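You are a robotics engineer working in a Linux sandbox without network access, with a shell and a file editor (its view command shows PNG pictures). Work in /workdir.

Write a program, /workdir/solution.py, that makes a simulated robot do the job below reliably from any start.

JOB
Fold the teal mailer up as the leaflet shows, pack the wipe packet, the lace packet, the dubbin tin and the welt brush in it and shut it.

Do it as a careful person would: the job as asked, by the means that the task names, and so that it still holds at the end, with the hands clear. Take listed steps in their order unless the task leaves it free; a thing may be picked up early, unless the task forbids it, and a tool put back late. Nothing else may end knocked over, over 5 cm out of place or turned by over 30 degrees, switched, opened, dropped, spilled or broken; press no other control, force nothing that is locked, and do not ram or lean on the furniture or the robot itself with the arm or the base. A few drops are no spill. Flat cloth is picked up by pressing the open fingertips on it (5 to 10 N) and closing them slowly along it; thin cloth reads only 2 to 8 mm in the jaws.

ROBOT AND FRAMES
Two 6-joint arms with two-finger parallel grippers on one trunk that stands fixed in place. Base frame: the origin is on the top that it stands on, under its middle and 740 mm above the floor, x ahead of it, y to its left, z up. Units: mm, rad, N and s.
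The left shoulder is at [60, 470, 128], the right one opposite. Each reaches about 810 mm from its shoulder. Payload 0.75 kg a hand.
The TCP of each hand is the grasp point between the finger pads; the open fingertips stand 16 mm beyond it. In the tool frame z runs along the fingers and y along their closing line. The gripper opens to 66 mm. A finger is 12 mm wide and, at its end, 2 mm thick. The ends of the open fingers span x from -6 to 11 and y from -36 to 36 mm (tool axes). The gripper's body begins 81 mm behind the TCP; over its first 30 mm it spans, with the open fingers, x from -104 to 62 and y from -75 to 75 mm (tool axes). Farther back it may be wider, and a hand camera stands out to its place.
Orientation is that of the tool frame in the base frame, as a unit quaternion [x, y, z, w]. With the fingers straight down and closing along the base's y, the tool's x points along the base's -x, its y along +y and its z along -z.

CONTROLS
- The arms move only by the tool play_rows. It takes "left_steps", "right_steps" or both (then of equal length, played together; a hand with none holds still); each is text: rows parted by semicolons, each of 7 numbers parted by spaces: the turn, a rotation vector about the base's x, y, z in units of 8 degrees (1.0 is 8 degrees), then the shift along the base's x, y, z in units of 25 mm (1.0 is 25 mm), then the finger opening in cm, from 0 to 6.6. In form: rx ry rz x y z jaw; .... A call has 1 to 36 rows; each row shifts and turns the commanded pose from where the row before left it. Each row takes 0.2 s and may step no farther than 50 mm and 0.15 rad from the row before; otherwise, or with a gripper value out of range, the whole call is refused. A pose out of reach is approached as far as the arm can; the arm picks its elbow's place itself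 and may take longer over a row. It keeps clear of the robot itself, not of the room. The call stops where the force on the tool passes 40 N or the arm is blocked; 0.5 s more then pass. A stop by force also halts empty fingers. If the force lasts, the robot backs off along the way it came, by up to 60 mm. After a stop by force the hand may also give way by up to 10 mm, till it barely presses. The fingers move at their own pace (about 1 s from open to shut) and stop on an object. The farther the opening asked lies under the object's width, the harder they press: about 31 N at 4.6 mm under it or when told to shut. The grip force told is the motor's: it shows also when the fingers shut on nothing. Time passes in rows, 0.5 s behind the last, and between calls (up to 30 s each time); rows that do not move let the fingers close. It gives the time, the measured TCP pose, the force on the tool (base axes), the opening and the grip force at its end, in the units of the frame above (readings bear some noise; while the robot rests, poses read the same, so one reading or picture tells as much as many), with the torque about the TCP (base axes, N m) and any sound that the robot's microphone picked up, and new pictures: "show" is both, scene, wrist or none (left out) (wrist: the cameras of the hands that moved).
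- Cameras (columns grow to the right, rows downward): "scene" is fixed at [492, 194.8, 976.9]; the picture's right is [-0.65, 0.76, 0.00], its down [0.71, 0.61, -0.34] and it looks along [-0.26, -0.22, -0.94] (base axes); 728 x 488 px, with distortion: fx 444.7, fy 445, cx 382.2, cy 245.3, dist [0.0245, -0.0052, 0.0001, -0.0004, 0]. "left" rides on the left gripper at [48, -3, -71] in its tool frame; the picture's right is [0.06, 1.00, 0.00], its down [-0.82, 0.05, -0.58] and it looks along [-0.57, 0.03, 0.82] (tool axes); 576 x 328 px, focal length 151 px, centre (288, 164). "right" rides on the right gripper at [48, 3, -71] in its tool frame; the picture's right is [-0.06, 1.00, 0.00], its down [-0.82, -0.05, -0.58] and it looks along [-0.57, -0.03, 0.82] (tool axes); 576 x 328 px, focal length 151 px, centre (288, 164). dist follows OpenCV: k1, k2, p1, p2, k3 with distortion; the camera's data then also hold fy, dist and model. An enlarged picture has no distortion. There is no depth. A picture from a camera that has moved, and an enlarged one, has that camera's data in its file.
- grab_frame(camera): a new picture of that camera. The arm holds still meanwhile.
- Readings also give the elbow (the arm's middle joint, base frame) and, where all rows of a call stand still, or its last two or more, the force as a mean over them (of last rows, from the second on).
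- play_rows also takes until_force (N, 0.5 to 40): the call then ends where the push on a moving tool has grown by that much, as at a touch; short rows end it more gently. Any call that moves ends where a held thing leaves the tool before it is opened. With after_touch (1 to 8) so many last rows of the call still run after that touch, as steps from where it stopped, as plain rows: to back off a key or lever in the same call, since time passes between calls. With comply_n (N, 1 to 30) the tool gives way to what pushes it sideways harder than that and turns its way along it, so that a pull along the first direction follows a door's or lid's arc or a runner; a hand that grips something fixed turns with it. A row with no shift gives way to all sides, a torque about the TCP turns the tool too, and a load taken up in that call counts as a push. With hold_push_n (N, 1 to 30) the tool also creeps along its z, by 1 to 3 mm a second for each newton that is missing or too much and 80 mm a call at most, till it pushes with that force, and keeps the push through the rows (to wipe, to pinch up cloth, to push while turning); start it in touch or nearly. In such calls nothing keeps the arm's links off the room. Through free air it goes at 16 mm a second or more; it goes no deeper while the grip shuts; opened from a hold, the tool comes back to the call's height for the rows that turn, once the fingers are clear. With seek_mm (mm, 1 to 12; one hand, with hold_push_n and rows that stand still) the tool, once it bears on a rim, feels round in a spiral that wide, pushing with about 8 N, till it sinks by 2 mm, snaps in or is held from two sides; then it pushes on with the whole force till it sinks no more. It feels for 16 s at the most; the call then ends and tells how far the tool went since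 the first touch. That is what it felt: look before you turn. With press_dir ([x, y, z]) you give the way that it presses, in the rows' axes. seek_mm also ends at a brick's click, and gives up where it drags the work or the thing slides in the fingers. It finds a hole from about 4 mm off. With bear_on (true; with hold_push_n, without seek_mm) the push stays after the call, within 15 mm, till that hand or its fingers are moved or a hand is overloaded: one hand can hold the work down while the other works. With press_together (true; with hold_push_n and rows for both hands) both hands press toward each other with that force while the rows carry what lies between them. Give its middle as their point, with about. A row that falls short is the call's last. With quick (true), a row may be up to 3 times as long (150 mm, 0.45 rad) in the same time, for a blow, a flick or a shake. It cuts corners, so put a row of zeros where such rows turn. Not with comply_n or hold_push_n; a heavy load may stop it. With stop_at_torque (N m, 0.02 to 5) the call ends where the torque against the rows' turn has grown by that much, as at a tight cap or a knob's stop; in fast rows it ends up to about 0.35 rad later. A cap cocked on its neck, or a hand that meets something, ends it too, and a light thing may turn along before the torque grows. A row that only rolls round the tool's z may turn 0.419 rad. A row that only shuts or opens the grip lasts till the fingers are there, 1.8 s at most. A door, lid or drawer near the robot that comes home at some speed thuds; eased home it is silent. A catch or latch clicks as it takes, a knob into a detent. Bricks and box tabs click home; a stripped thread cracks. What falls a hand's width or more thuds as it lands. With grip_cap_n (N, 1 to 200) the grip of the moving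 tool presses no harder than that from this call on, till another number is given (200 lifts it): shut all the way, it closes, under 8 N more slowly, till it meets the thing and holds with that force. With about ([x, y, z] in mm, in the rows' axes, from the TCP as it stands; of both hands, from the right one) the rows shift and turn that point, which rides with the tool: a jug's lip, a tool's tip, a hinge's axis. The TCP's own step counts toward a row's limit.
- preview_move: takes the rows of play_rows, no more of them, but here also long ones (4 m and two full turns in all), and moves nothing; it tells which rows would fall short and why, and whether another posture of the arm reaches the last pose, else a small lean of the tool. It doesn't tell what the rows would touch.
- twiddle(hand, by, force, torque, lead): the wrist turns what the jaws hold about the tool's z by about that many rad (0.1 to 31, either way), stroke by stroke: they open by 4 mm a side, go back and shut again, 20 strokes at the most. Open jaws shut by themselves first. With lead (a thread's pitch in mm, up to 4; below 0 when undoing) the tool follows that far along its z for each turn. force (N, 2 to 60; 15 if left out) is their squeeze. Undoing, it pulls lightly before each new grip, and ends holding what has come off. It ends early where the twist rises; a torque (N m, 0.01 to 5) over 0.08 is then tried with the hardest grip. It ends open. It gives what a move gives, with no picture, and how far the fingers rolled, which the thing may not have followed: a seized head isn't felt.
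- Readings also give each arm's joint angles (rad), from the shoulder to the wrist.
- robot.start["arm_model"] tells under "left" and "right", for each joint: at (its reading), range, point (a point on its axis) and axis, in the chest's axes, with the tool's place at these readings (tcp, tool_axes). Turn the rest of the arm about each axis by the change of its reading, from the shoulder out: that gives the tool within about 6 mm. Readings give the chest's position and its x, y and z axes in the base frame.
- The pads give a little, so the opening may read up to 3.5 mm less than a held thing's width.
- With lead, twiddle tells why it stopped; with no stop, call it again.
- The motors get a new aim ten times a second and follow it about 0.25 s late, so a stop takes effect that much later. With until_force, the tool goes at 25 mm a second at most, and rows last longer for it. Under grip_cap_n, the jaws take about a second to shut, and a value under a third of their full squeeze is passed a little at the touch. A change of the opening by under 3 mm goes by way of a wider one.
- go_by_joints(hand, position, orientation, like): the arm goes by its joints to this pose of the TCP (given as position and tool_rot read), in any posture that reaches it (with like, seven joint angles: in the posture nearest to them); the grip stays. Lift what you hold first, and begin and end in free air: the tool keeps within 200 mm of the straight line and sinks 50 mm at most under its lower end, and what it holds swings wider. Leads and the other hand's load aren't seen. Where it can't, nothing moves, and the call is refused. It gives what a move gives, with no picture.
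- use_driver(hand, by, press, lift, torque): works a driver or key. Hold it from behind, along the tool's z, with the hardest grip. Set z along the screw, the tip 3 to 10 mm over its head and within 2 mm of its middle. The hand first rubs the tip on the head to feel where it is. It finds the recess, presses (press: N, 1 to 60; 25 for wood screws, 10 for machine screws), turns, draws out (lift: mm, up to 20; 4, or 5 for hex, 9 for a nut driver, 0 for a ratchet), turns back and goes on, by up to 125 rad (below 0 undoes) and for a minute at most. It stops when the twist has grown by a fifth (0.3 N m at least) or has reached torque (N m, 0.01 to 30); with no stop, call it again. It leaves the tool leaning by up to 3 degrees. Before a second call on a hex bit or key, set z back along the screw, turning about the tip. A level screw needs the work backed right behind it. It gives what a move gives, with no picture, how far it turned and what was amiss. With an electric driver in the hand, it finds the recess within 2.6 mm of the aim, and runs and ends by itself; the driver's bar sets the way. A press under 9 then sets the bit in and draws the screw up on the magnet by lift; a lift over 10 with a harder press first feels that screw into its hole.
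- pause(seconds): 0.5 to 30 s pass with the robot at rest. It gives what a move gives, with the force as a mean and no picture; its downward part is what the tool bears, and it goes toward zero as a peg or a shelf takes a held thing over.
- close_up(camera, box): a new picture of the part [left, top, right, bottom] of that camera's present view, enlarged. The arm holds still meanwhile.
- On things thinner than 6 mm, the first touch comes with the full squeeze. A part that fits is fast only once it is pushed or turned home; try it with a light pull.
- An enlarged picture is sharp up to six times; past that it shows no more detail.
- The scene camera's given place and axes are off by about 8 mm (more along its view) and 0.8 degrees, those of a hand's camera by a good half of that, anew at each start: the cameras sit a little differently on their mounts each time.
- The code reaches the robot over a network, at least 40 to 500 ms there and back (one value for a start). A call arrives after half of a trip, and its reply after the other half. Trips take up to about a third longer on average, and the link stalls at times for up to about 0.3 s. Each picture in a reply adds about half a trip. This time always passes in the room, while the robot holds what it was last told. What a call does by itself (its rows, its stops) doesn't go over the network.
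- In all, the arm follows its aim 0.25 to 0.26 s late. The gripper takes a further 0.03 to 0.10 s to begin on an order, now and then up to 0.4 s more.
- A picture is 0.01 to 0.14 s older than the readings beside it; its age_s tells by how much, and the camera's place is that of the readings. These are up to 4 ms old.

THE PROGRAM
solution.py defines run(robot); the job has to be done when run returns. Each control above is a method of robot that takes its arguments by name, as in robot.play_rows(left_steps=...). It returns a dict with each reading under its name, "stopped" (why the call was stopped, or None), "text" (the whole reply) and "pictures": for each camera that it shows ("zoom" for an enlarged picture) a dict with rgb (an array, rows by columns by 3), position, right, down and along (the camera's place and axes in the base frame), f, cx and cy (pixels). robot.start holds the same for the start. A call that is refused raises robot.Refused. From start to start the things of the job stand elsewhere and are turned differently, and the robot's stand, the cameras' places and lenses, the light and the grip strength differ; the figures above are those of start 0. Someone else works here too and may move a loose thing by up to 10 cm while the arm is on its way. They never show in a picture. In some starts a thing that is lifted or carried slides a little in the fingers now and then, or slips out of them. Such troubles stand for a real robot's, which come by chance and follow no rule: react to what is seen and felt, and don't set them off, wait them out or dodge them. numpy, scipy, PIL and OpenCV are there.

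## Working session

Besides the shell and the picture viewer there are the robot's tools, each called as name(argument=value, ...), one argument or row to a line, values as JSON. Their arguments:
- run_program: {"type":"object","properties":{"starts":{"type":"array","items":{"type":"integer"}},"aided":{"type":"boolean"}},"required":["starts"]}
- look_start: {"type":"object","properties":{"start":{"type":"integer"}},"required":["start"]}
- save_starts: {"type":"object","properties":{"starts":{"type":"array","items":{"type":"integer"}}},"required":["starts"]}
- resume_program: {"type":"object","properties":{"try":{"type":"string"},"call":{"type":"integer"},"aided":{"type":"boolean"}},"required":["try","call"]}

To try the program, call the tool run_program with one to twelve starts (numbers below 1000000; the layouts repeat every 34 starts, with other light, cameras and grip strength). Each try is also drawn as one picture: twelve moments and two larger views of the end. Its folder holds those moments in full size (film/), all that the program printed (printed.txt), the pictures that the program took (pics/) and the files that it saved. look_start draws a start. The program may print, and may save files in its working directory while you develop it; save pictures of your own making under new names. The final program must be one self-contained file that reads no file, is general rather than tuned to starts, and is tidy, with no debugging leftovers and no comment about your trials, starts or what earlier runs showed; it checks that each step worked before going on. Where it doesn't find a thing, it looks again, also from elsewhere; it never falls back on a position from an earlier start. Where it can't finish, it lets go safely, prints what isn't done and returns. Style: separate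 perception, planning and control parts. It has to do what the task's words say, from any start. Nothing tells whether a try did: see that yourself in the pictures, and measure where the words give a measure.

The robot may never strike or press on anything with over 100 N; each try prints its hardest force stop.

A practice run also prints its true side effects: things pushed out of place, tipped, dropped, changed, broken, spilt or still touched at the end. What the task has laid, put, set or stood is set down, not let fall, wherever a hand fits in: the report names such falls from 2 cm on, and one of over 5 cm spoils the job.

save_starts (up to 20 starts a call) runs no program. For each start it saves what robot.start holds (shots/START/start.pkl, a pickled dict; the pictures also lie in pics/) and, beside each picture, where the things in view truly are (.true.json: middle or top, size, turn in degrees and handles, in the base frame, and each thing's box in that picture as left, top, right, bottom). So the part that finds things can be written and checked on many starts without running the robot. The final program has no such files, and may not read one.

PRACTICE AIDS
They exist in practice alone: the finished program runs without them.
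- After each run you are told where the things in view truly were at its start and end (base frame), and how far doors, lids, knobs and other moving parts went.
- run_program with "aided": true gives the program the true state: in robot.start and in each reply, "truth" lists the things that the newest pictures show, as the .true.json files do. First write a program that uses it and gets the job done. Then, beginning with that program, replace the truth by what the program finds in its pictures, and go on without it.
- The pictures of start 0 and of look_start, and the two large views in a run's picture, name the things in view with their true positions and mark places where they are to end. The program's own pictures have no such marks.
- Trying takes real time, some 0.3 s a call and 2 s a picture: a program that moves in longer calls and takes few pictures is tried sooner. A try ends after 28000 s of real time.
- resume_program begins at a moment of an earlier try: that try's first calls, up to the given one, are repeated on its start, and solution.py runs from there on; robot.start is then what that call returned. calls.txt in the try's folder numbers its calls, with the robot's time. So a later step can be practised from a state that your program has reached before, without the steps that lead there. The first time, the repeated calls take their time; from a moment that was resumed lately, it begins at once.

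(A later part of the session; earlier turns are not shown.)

```bash
cd /workdir; for s in 0 6; do echo == $s; sed -n '/STEP 2/,$p' runs/060_start$s/log.txt | cut -c1-170; done; for s in 2 8; do echo == $s;  grep -E "^[a-zA-Z]" runs/060_start$s/log.txt | grep -v ^STEP| cut -c1-170;  sed -n '/STEP 8/,$p' runs/060_start$s/log.txt | cut -c1-170; done
```

```text
== 0
STEP 2 slide the blank between the hands #52 t88
 LOOK0 #57 (185 -5 27) err(1.1 -2.3 -0.5) agree 0.87 cpu1
 centre_blank:1414 #58 t99 l(1 109 6) e(1 -1 1) F(0 -1 18) w50 r(-0 -109 6) e(-0 1 1) F(2 1 19) w50
 centre_blank:1416 #59 t104 l(1 106 9) e(1 -4 4) F(-0 0 -0) w50 r(1 -107 7) e(1 3 2) F(1 2 0) w50 | (211 2 2) 9 
 LOOK1 #64 (213 -1 9) err(1.5 -3.0 -0.4) agree 0.92 cpu1
slide the blank between the hands: the blank did not slide to its place
 LOOK2 #77 (213 -1 9) err(1.7 -3.0 -0.4) agree 0.94 cpu1
 centre_blank:1414 #78 t132 l(-0 110 6) e(-0 0 1) F(0 1 20) w50 r(-1 -110 6) e(-1 -0 1) F(-1 -1 16) w50
 centre_blank:1416 #79 t135 l(1 107 9) e(1 -3 4) F(0 1 -1) w50 r(0 -108 8) e(0 2 3) F(-1 -1 -0) w50 | (216 2 2) 5 
 LOOK3 #84 (218 -0 5) err(1.6 -2.4 -0.3) agree 0.93 cpu1
slide the blank between the hands: the blank did not slide to its place
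GAVE UP at 2 slide the blank between the hands
END t=154 real=202 cpu=23
== 6
STEP 2 slide the blank between the hands #58 t80
 LOOK0 #63 (292 -22 -27) err(4.4 2.8 0.4) agree 0.87 cpu1
 centre_blank:1414 #64 t89 l(-3 109 5) e(-3 -1 0) F(1 -1 13) w50 r(-1 -110 6) e(-1 -0 1) F(1 -1 21) w50
 centre_blank:1416 #65 t94 l(1 109 6) e(1 -1 1) F(0 0 -2) w50 r(-0 -108 8) e(-0 2 3) F(0 -0 -1) w50 | (253 -9 2) -15 
 LOOK1 #74 (257 -6 -14) err(4.4 2.8 0.9) agree 0.75 cpu3
slide the blank between the hands: the blank did not slide to its place
 LOOK2 #87 (257 -6 -14) err(4.2 2.6 0.9) agree 0.80 cpu1
 centre_blank:1414 #88 t120 l(1 110 5) e(1 -0 0) F(5 -3 13) w50 r(-0 -108 7) e(-0 2 2) F(1 3 19) w50
 centre_blank:1416 #89 t125 l(1 109 6) e(1 -1 1) F(-0 0 -2) w50 r(1 -107 8) e(1 3 3) F(1 1 -2) w50 | (238 -7 2) -9 
 LOOK3 #94 (242 -4 -9) err(4.1 2.6 0.1) agree 0.77 cpu1
slide the blank between the hands: the blank did not slide to its place
GAVE UP at 2 slide the blank between the hands
END t=140 real=223 cpu=30
== 2
slide the blank between the hands: the blank did not slide to its place
crease the left side: the side wall's top is not creased
crease the left side: the side wall's top is not creased
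GAVE UP at 8 crease the left side
END t=493 real=669 cpu=66
STEP 8 crease the left side #242 t372
 LOOK20 #245 (219 6 -0) err(-2.9 1.7 -0.0) agree 0.93 outer+=1/0 top+=-1/0 inner+=1/-0 cpu4
 grasp:1357 #249 t383 r(65 -22 43) e(1 0 0) F(2 4 -0) w40 | (222 4 2) 0 
 grasp:1358 #250 t385 r(63 -22 42) e(-1 0 -1) F(3 3 -0) w2 | (221 2 2) 1 
 crease_side:1502 #255 t390 r(54 -22 100) e(0 -0 2) F(-2 -3 -1) w2 | (218 1 48) 2 10
 crease_side:1503 #260 t398 l(8 237 14) e(0 -0 -1) F(-2 1 1) w0 | (218 2 49) 2 10
 crease_side:1504 #261 t399 l(9 211 11) e(1 1 -2) F(-3 4 2) w0 | (219 2 48) 2 11
 crease_side:1505 #262 t402 r(64 -24 42) e(0 -2 -1) F(2 6 16) w2 | (222 -1 2) 3  inner+=5 outer+=11 top+=6
 crease_side:1506 #264 t412 l(8 156 137) e(0 0 -2) F(3 -3 -0) w0 | (222 -2 2) 3  inner+=2 outer+=46 top+=42
 LOOK21 #271 (219 1 3) err(-3.2 1.8 0.2) agree 0.94 outer+=48/46 top+=3/42 inner+=39/2 cpu5
crease the left side: the side wall's top is not creased
 LOOK22 #282 (219 1 3) err(-3.1 2.0 0.2) agree 0.94 outer+=49/46 top+=2/42 inner+=38/2 cpu5
 grasp:1357 #287 t448 r(64 -22 43) e(0 -0 0) F(1 1 2) w40 | (222 -1 2) 3 
 grasp:1358 #288 t449 r(64 -22 43) e(-0 -0 -0) F(-0 -1 4) w2 | (221 -2 2) 4 
 crease_side:1503 #293 t457 l(10 236 15) e(2 -1 1) F(1 0 -2) w0
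 crease_side:1504 #294 t458 l(10 210 12) e(2 -0 -1) F(-1 3 1) w0
 crease_side:1505 #295 t459 r(63 -23 43) e(-1 -1 -1) F(2 4 18) w2 front=84
 crease_side:1506 #297 t470 l(10 158 136) e(2 1 -2) F(2 -3 -1) w0 top+=45
 LOOK23 #304 (219 -1 5) err(-3.3 1.2 0.6) agree 0.93 outer+=47/46 top+=13/45 inner+=34/2 cpu5
crease the left side: the side wall's top is not creased
GAVE UP at 8 crease the left side
END t=493 real=669 cpu=66
== 8
slide the blank between the hands: the blank did not slide to its place
crease the left side: the side wall's top is not creased
crease the left side: the side wall's top is not creased
GAVE UP at 8 crease the left side
END t=531 real=741 cpu=66
STEP 8 crease the left side #262 t402
 LOOK20 #265 (212 -15 0) err(-2.9 -3.9 -0.8) agree 0.95 outer+=0/0 top+=0/0 inner+=1/-0 cpu5
 grasp:1357 #270 t416 r(64 -23 42) e(-0 -1 -1) F(1 3 -1) w40 | (215 -11 2) 1 
 grasp:1358 #271 t419 r(63 -24 43) e(-1 -2 -1) F(1 2 0) w2 | (213 -13 2) 2 
 crease_side:1502 #274 t422 r(54 -22 98) e(-0 0 0) F(3 3 -1) w2 | (211 -13 47) 3 10
 crease_side:1503 #279 t431 l(7 239 12) e(-1 2 -2) F(0 -0 2) w0 | (209 -13 48) 3 10
 crease_side:1504 #280 t432 l(11 211 12) e(3 0 -0) F(-2 3 1) w0 | (209 -14 48) 3 10
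 crease_side:1505 #281 t435 r(64 -24 42) e(-0 -2 -1) F(2 6 15) w2 | (213 -16 2) 4  front=83 inner+=6 outer+=12 top+=6
 crease_side:1506 #283 t446 l(7 157 138) e(-1 0 -0) F(2 -2 -1) w0 | (213 -17 2) 4  inner+=2 outer+=46 top+=41
 LOOK21 #290 (213 -20 3) err(-2.4 -3.8 -0.8) agree 0.95 outer+=48/46 top+=3/41 inner+=40/2 cpu5
crease the left side: the side wall's top is not creased
 LOOK22 #301 (213 -20 3) err(-2.4 -3.7 -0.8) agree 0.94 outer+=48/46 top+=3/41 inner+=39/2 cpu5
 grasp:1357 #306 t484 r(61 -24 42) e(-3 -2 -2) F(3 3 -0) w40 | (215 -16 2) 4 
 grasp:1358 #307 t486 r(61 -24 42) e(-3 -2 -2) F(3 2 -0) w2 | (212 -18 2) 5 
 crease_side:1503 #312 t494 l(8 237 14) e(-0 0 -0) F(3 -0 -2) w0 | (212 -19 2) 6 
 crease_side:1504 #313 t495 l(9 210 14) e(1 -1 1) F(-1 2 1) w0 | (212 -19 3) 6 
 crease_side:1505 #314 t496 r(62 -27 41) e(-2 -5 -2) F(0 4 18) w2 | (213 -21 2) 6 
 crease_side:1506 #316 t507 l(9 158 137) e(1 2 -1) F(2 -2 -1) w0 top+=45
 LOOK23 #323 (212 -23 5) err(-2.0 -3.5 -0.7) agree 0.83 outer+=47/46 top+=3/45 inner+=57/2 cpu4
crease the left side: the side wall's top is not creased
GAVE UP at 8 crease the left side
END t=531 real=741 cpu=66
```

```bash
cd /workdir; for s in 23 3; do echo == $s;  grep -E "^[a-zA-Z]" runs/060_start$s/log.txt | grep -v ^STEP| cut -c1-170;  sed -n '/STEP 8/,$p' runs/060_start$s/log.txt | cut -c1-170; done
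```

```text
== 23
crease the left side: the side wall's top is not creased
raise the back wall and roll the left side in: stopped in row 31 (left hand): the held thing left the tool; the commanded pose is now the measured one
raise the back wall and roll the left side in: stopped in row 27 (left hand): the force on the tool passed its limit at 45 N (the readings are from after the stop); the c
GAVE UP at 9 raise the back wall and roll the left side in
END t=844 real=1189 cpu=78
STEP 8 crease the left side #220 t448
 LOOK17 #223 (223 -3 1) err(-1.0 -0.8 -0.3) agree 0.92 outer+=-0/0 top+=1/-0 inner+=2/-0 cpu5
 grasp:1357 #228 t468 r(65 -22 42) e(0 -0 -1) F(-1 0 -2) w40 | (224 -2 2) 1 
 grasp:1358 #229 t470 r(66 -22 44) e(1 -0 1) F(0 -0 1) w2 | (225 -3 2) 2 
 crease_side:1502 #231 t474 r(54 -22 98) e(-0 -0 -0) F(2 3 -2) w2 | (220 -4 45) 3 10 front=82
 crease_side:1503 #236 t484 l(7 236 14) e(-1 -0 -0) F(-2 1 1) w0 | (221 -4 47) 3 10
 crease_side:1504 #237 t486 l(8 213 12) e(-0 2 -0) F(-3 5 1) w0 | (222 -5 47) 3 10
 crease_side:1505 #238 t490 r(65 -23 44) e(1 -1 1) F(2 5 14) w2 | (224 -6 2) 4  front=83 inner+=6 outer+=11 top+=7
 crease_side:1506 #240 t501 l(6 158 139) e(-2 2 0) F(3 -2 -1) w0 inner+=2 outer+=46 top+=40
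 LOOK18 #247 (223 -6 3) err(-0.8 -1.6 -0.6) agree 0.90 outer+=47/46 top+=3/40 inner+=38/2 cpu4
crease the left side: the side wall's top is not creased
 LOOK19 #258 (223 -5 3) err(-0.8 -1.5 -0.6) agree 0.90 outer+=48/46 top+=3/40 inner+=38/2 cpu3
 grasp:1357 #263 t545 r(64 -24 41) e(0 -2 -2) F(3 3 -1) w40 | (224 -4 2) 4 
 grasp:1358 #264 t548 r(64 -24 41) e(-0 -2 -2) F(2 4 -0) w2 | (224 -6 2) 5 
 crease_side:1503 #269 t558 l(8 236 15) e(-0 -0 1) F(2 -2 -2) w0 | (223 -7 2) 5 
 crease_side:1504 #270 t560 l(9 211 13) e(1 0 1) F(-2 2 2) w0 | (223 -8 2) 5 
 crease_side:1505 #271 t561 r(65 -26 41) e(0 -4 -2) F(1 4 20) w3 | (224 -9 2) 6 
 crease_side:1506 #273 t572 l(8 157 140) e(0 1 1) F(1 -3 -1) w0 top+=44
 LOOK20 #280 (223 -10 6) err(-0.8 -0.5 -0.4) agree 0.90 outer+=47/46 top+=43/44 inner+=-0/2 cpu4
STEP 9 raise the back wall and roll the left side in #280 t582
 LOOK21 #283 (223 -10 6) err(-0.7 -0.6 -0.4) agree 0.91 back=0/-0 cpu1
 grasp:1357 #288 t601 r(64 -22 41) e(-1 0 -2) F(3 3 -1) w40
 grasp:1358 #289 t604 r(64 -22 41) e(-1 -0 -3) F(2 2 -0) w2 | (224 -10 2) 7 
 raise_back_w:1520 #299 t625 l(-16 41 4) e(-2 -1 -1) F(-1 -1 22) w40 | (338 -1 2) 0 
 LOOK22 #302 (337 -2 0) err(-0.7 -1.0 0.2) agree 0.67 back=0/0 cpu1
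 grasp:1357 #307 t638 r(-91 -94 42) e(0 -1 0) F(0 3 -2) w30
 grasp:1358 #308 t641 r(-90 -94 41) e(1 -1 -0) F(0 3 -1) w2
 raise_back_w:1524 #309 t645 r(-33 -97 49) e(6 -4 1) F(-8 -3 3) w2 | (344 1 2) 3  back=57 bear-=87
 raise_back_w:1525 #310 t648 l(11 91 127) e(-0 1 -3) F(1 0 -2) w40 | (356 -4 2) 4  bear+=79
 raise_back_w:1526 #311 t651 l(20 250 190) e(0 0 -0) F(3 -2 2) w66 | (357 -4 2) 3 
 raise_back_w:1527 #312 t652 r(-13 -99 45) e(14 -7 4) F(0 -5 12) w2 | (358 -4 2) 2  back=68
 LOOK23 #315 (357 -5 2) err(-1.3 -0.7 0.0) agree 0.71 back=69/68 cpu1
 LOOK24 #319 (357 -5 2) err(-1.2 -0.9 0.0) agree 0.69 back=91/91 bear+=88/79 cpu1
 LOOK25 #323 (357 -5 2) err(-1.4 -0.9 0.1) agree 0.63 back=90/90 bear+=88/79 cpu1
 LOOK26 #327 (356 -5 2) err(-0.7 -0.9 0.3) agree 0.63 back=88/88 bear+=89/79 cpu1
 raise_back_w:1531 #333 t681 l(21 250 190) e(1 -0 0) F(3 -2 2) w66 | (261 -27 2) -22 1 back=86 bear+=88 bear-=108
 LOOK27 #340 (260 -30 -22) err(-0.6 -2.9 0.1) agree 0.62 back=87/86 bear-=86/108 cpu3
 LOOK28 #344 (261 -29 -22) err(-1.3 -1.3 -0.5) agree 0.64 back=88/88 bear-=86/109 cpu1
 roll_side:1549 #348 t700 l(10 182 52) e(-0 0 0) F(-1 0 -2) w66 | (262 -27 2) -21  back=88 outer+=44
 roll_side:1550 #349 t708 l(13 89 27) e(0 0 0) F(1 -2 1) w32 | (263 -28 2) -22  inner+=72 outer+=88 top+=83
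raise the back wall and roll the left side in: stopped in row 31 (left hand): the held thing left the tool; the commanded pose is now the measured one
 LOOK29 #362 (264 -29 -22) err(-1.1 -1.1 -0.0) agree 0.80 back=42/42 inner+=-0/40 cpu1
 grasp:1357 #367 t740 r(62 -22 44) e(-1 0 0) F(-0 1 -2) w40 | (265 -28 2) -22  back=42 bear-=90 fear+=88 inner+=40 outer+=49 top+=48
 grasp:1358 #368 t743 r(62 -22 44) e(-1 0 1) F(-0 1 -1) w2 | (264 -28 2) -21 
 raise_back_w:1520 #377 t763 l(-18 40 4) e(-4 -2 -1) F(-0 0 25) w40 | (337 -1 2) -1  inner+=44 outer+=40 top+=52
 LOOK30 #380 (336 -2 -1) err(-1.4 -0.6 0.3) agree 0.64 back=43/42 outer+=50/40 inner+=-0/44 cpu1
 grasp:1357 #385 t775 r(-55 -91 55) e(0 2 3) F(0 -1 -2) w30
 grasp:1358 #386 t777 r(-55 -92 56) e(0 0 3) F(-1 -4 0) w2 bear-=93
 raise_back_w:1524 #387 t780 r(-28 -96 47) e(11 -3 -1) F(-5 -1 0) w2 back=71 bear-=88
 raise_back_w:1525 #388 t783 l(12 90 127) e(-1 1 -3) F(-0 -1 -3) w40 | (341 -3 2) 2  bear-=86 inner+=38 top+=46
 raise_back_w:1526 #389 t785 l(21 251 190) e(1 1 0) F(4 -1 1) w66
 raise_back_w:1527 #390 t787 r(-19 -98 38) e(7 -5 -3) F(-1 -3 3) w2 | (335 -3 2) -1  back=86 bear-=89
 LOOK31 #393 (334 -4 -1) err(-0.5 -0.6 0.2) agree 0.66 back=87/86 outer+=49/40 inner+=-0/38 cpu1
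 raise_back_w:1531 #399 t800 l(22 250 190) e(2 -0 0) F(2 0 1) w66 | (245 -11 4) -13 2 back=84 bear-=103
 LOOK32 #406 (245 -12 -14) err(0.0 -0.6 0.1) agree 0.64 back=86/84 fear+=82/88 top+=55/46 inner+=-0/38 bear-=89/104 cpu3
 LOOK33 #410 (249 -13 -12) err(-0.7 -0.7 -0.3) agree 0.68 back=87/86 top+=59/46 inner+=-0/38 bear-=95/102 cpu1
 roll_side:1549 #413 t818 l(10 182 52) e(-0 0 -0) F(3 -2 -1) w66 | (250 -12 2) -12  back=87
 roll_side:1550 #414 t825 l(26 86 62) e(0 0 0) F(-2 2 -0) w38 | (253 -23 2) -16  bear-=110 fear+=95 inner+=56 outer+=74 top+=58
raise the back wall and roll the left side in: stopped in row 27 (left hand): the force on the tool passed its limit at 45 N (the readings are from after the stop); the c
GAVE UP at 9 raise the back wall and roll the left side in
END t=844 real=1189 cpu=78
== 3
slide the blank between the hands: the blank did not slide to its place
raise the back wall and roll the left side in: the tabs did not take
raise the back wall and roll the left side in: the tabs did not take
GAVE UP at 9 raise the back wall and roll the left side in
END t=743 real=1142 cpu=81
STEP 8 crease the left side #232 t407
 LOOK20 #235 (217 -4 3) err(-1.0 -1.8 -0.4) agree 0.96 outer+=-1/0 top+=2/0 inner+=3/-0 cpu4
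 grasp:1357 #240 t422 r(60 -22 45) e(0 0 1) F(1 1 -3) w40 | (218 -2 2) 3 
 grasp:1358 #241 t424 r(62 -22 46) e(3 -0 2) F(-0 0 0) w2 | (220 -2 2) 3 
 crease_side:1502 #244 t429 r(48 -22 98) e(-0 -0 0) F(-2 -3 1) w2 | (214 -3 45) 2 10 front=88
 crease_side:1503 #246 t434 l(8 237 14) e(-0 0 0) F(-3 0 0) w0 | (214 -2 45) 3 10
 crease_side:1504 #247 t436 l(10 214 10) e(2 3 -2) F(0 7 0) w0 | (217 -4 45) 3 10
 crease_side:1505 #248 t439 r(59 -23 45) e(0 -1 1) F(0 3 21) w2 | (218 -4 2) 3  front=90 inner+=6 outer+=11 top+=7
 crease_side:1506 #250 t450 l(9 157 138) e(1 0 -0) F(2 -3 -0) w0 inner+=2 outer+=45 top+=46
 LOOK21 #257 (218 -5 3) err(-1.1 -1.6 0.2) agree 0.92 outer+=46/45 top+=46/46 inner+=0/2 cpu5
STEP 9 raise the back wall and roll the left side in #257 t459
 LOOK22 #260 (218 -5 3) err(-1.1 -1.8 0.1) agree 0.92 back=0/-0 cpu1
 grasp:1357 #265 t475 r(60 -23 43) e(1 -1 -1) F(2 3 -1) w40 | (219 -3 2) 3 
 grasp:1358 #266 t477 r(61 -23 43) e(2 -1 -1) F(2 3 0) w2 | (221 -3 2) 3 
 raise_back_w:1520 #275 t496 l(-16 42 4) e(-2 0 -1) F(1 -2 26) w40 | (337 2 2) -2 
 LOOK23 #278 (335 1 -2) err(-1.5 -0.9 -0.3) agree 0.65 back=-0/0 cpu1
 grasp:1357 #283 t506 r(-91 -93 41) e(0 -0 0) F(-0 -1 -1) w30
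 grasp:1358 #284 t508 r(-90 -94 42) e(1 -1 0) F(-1 -2 -1) w2 bear-=92
 raise_back_w:1524 #285 t513 r(-35 -94 51) e(4 -1 2) F(-8 -6 6) w2 | (340 4 2) 0  back=58 bear-=90
 raise_back_w:1525 #286 t515 l(12 89 128) e(0 3 -2) F(-0 -0 -3) w40 | (350 2 2) 0  bear+=86 bear-=87
 raise_back_w:1526 #287 t517 l(22 250 190) e(2 -0 -0) F(4 -1 1) w66 lid=-2
 raise_back_w:1527 #288 t519 r(-14 -97 45) e(13 -4 4) F(0 -4 12) w2 | (351 2 2) 0  back=72
 LOOK24 #291 (350 1 -0) err(-1.1 -1.1 -0.4) agree 0.69 back=72/72 cpu1
 LOOK25 #295 (350 1 -0) err(-1.2 -1.7 -0.5) agree 0.66 back=92/92 cpu1
 LOOK26 #299 (350 1 -0) err(-1.2 -1.7 -0.5) agree 0.68 back=90/90 cpu1
 LOOK27 #303 (350 1 -0) err(-1.1 -0.8 -0.4) agree 0.69 back=89/89 cpu1
 raise_back_w:1531 #307 t538 l(20 249 189) e(0 -1 -1) F(2 -1 1) w66 | (259 -25 2) -19 1 back=87 bear+=88 bear-=106
 LOOK28 #314 (258 -26 -20) err(-0.6 -0.8 -0.5) agree 0.62 back=87/87 bear-=88/106 cpu3
 LOOK29 #318 (260 -27 -19) err(-0.8 -1.3 0.4) agree 0.70 back=88/88 fear+=85/90 bear-=88/105 cpu1
 roll_side:1549 #323 t553 l(10 181 54) e(0 -1 2) F(-3 -0 1) w66 | (261 -26 2) -19  outer+=43
 roll_side:1550 #324 t561 l(9 88 27) e(-1 -2 6) F(5 -5 2) w21 inner+=63 outer+=89 top+=98
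 roll_side:1552 #325 t563 l(6 89 25) e(-4 -6 5) F(-3 0 1) w23 | (260 -25 2) -18  bear-=104
 roll_side:1553 #326 t565 l(6 91 25) e(-4 -4 5) F(-2 1 3) w19 | (261 -25 2) -18  inner+=77 top+=88
 roll_side:1552 #327 t566 l(7 91 24) e(-3 -4 4) F(-2 1 2) w22 inner+=76
 roll_side:1553 #328 t568 l(9 94 24) e(-1 -1 4) F(-3 3 4) w8 | (261 -27 2) -18  bear-=106 inner+=111 top+=69
 roll_side:1557 #329 t570 l(9 94 24) e(-1 -1 2) F(3 -2 -2) w24 | (262 -27 2) -18  inner+=109
 roll_side:1558 #330 t573 l(9 94 24) e(-1 -1 2) F(4 -3 1) w10 | (261 -27 2) -18 
  HEARD click, click
 roll_side:1559 #331 t576 l(3 95 8) e(-7 -0 -11) F(4 -3 9) w9 | (261 -26 2) -18  inner+=100 top+=80
 roll_side:1560 #332 t578 l(8 93 19) e(-2 -2 -0) F(1 -1 -2) w26
 roll_side:1561 #333 t579 l(7 94 89) e(-3 -1 -1) F(0 1 -2) w26
 LOOK30 #340 (258 -26 -19) err(-1.1 -2.3 -0.3) agree 0.93 back=83/88 outer+=89/90 top+=63/80 inner+=55/99 cpu2
raise the back wall and roll the left side in: the tabs did not take
 LOOK31 #351 (258 -26 -19) err(-1.2 -2.3 -0.3) agree 0.92 back=83/88 top+=62/80 inner+=55/99 cpu1
 grasp:1357 #356 t612 r(60 -20 46) e(0 2 2) F(0 0 -3) w40 | (259 -24 2) -19  back=83 bear+=90 bear-=90
 grasp:1358 #357 t614 r(60 -20 47) e(0 2 4) F(0 0 1) w3 | (260 -24 2) -19 
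 raise_back_w:1520 #367 t634 l(-17 43 4) e(-3 1 -1) F(2 -4 23) w40 | (334 8 2) 0 
 LOOK32 #370 (333 6 0) err(-1.5 -1.6 0.2) agree 0.44 back=56/83 top+=67/80 inner+=55/99 cpu1
 grasp:1357 #375 t644 r(-46 -91 51) e(-2 1 1) F(4 5 1) w30 wing-=-4
 grasp:1358 #376 t646 r(-46 -94 51) e(-2 -1 0) F(2 0 -1) w2
 raise_back_w:1524 #377 t648 r(-40 -94 50) e(-1 -1 1) F(-10 -9 4) w2 | (335 8 2) 0  back=88 bear-=91
 raise_back_w:1525 #378 t651 l(17 83 126) e(1 2 -4) F(-1 -0 -1) w40 | (342 9 2) 4  bear-=86
 raise_back_w:1526 #379 t653 l(21 250 189) e(1 0 -1) F(4 -1 2) w66 lid=-21
 raise_back_w:1527 #380 t655 r(-25 -94 48) e(2 -1 6) F(-3 -9 15) w2 | (343 11 2) 3  back=91 bear-=88 lid=-10 wing-=-2
 LOOK33 #383 (342 8 3) err(-0.9 -3.0 0.4) agree 0.53 back=85/91 lid=0/-10 top+=67/80 inner+=55/99 bear-=94/88 cpu1
 LOOK34 #387 (343 9 3) err(-1.7 -3.4 -0.2) agree 0.55 back=85/91 lid=0/-10 top+=67/80 inner+=55/99 cpu1
 LOOK35 #391 (344 9 3) err(-1.4 -3.1 -0.3) agree 0.54 back=85/91 lid=0/-10 fear+=84/90 top+=67/80 inner+=55/99 cpu1
 LOOK36 #395 (345 10 2) err(-1.5 -3.2 0.4) agree 0.57 back=86/91 lid=0/-10 top+=67/80 inner+=55/99 cpu1
 raise_back_w:1531 #402 t677 l(21 250 190) e(1 -0 -0) F(2 -2 1) w66 | (222 13 6) 6 3 bear-=85 outer-=4
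 LOOK37 #405 (221 7 6) err(-0.4 -5.8 0.1) agree 0.50 back=84/91 lid=0/-10 top+=65/80 inner+=54/99 bear-=94/85 cpu1
 LOOK38 #409 (220 9 6) err(-1.2 -3.1 0.3) agree 0.60 back=85/91 lid=0/-10 fear+=83/90 top+=65/80 inner+=53/99 cpu1
 LOOK39 #413 (219 10 6) err(-0.8 -1.7 0.5) agree 0.63 back=85/91 lid=0/-10 fear+=84/90 top+=66/80 inner+=54/99 cpu1
 LOOK40 #417 (219 10 7) err(-1.1 -1.9 -0.4) agree 0.61 back=85/91 lid=0/-10 fear+=84/90 top+=67/80 inner+=55/99 cpu1
 roll_side:1549 #423 t698 l(8 182 52) e(-2 0 0) F(0 -1 1) w66 | (219 12 2) 7  bear-=88 outer-=1
 roll_side:1550 #424 t706 l(10 91 22) e(0 0 1) F(1 -4 -0) w20
 roll_side:1552 #425 t707 l(10 97 20) e(0 2 0) F(-2 4 -0) w22 | (219 11 2) 7 
 roll_side:1553 #426 t709 l(9 95 21) e(-1 0 1) F(0 2 -0) w8 | (219 12 2) 8 
 roll_side:1557 #427 t711 l(10 96 21) e(-0 1 -1) F(-0 1 -2) w24
 roll_side:1558 #428 t714 l(11 95 23) e(1 -0 1) F(1 -4 1) w9 | (219 12 2) 7 
 roll_side:1559 #429 t717 l(9 95 15) e(-1 0 -4) F(3 -7 10) w9
 roll_side:1560 #430 t719 l(10 94 20) e(-0 -1 1) F(-1 1 -3) w26 | (219 12 2) 8  inner+=99
 roll_side:1561 #431 t720 l(10 97 89) e(0 2 -1) F(0 -0 -3) w26
 LOOK41 #438 (217 10 8) err(-1.5 -2.0 0.6) agree 0.85 back=79/91 lid=0/-9 fear+=84/90 outer+=90/90 top+=58/81 inner+=55/99 cpu2
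raise the back wall and roll the left side in: the tabs did not take
GAVE UP at 9 raise the back wall and roll the left side in
END t=743 real=1142 cpu=81
```

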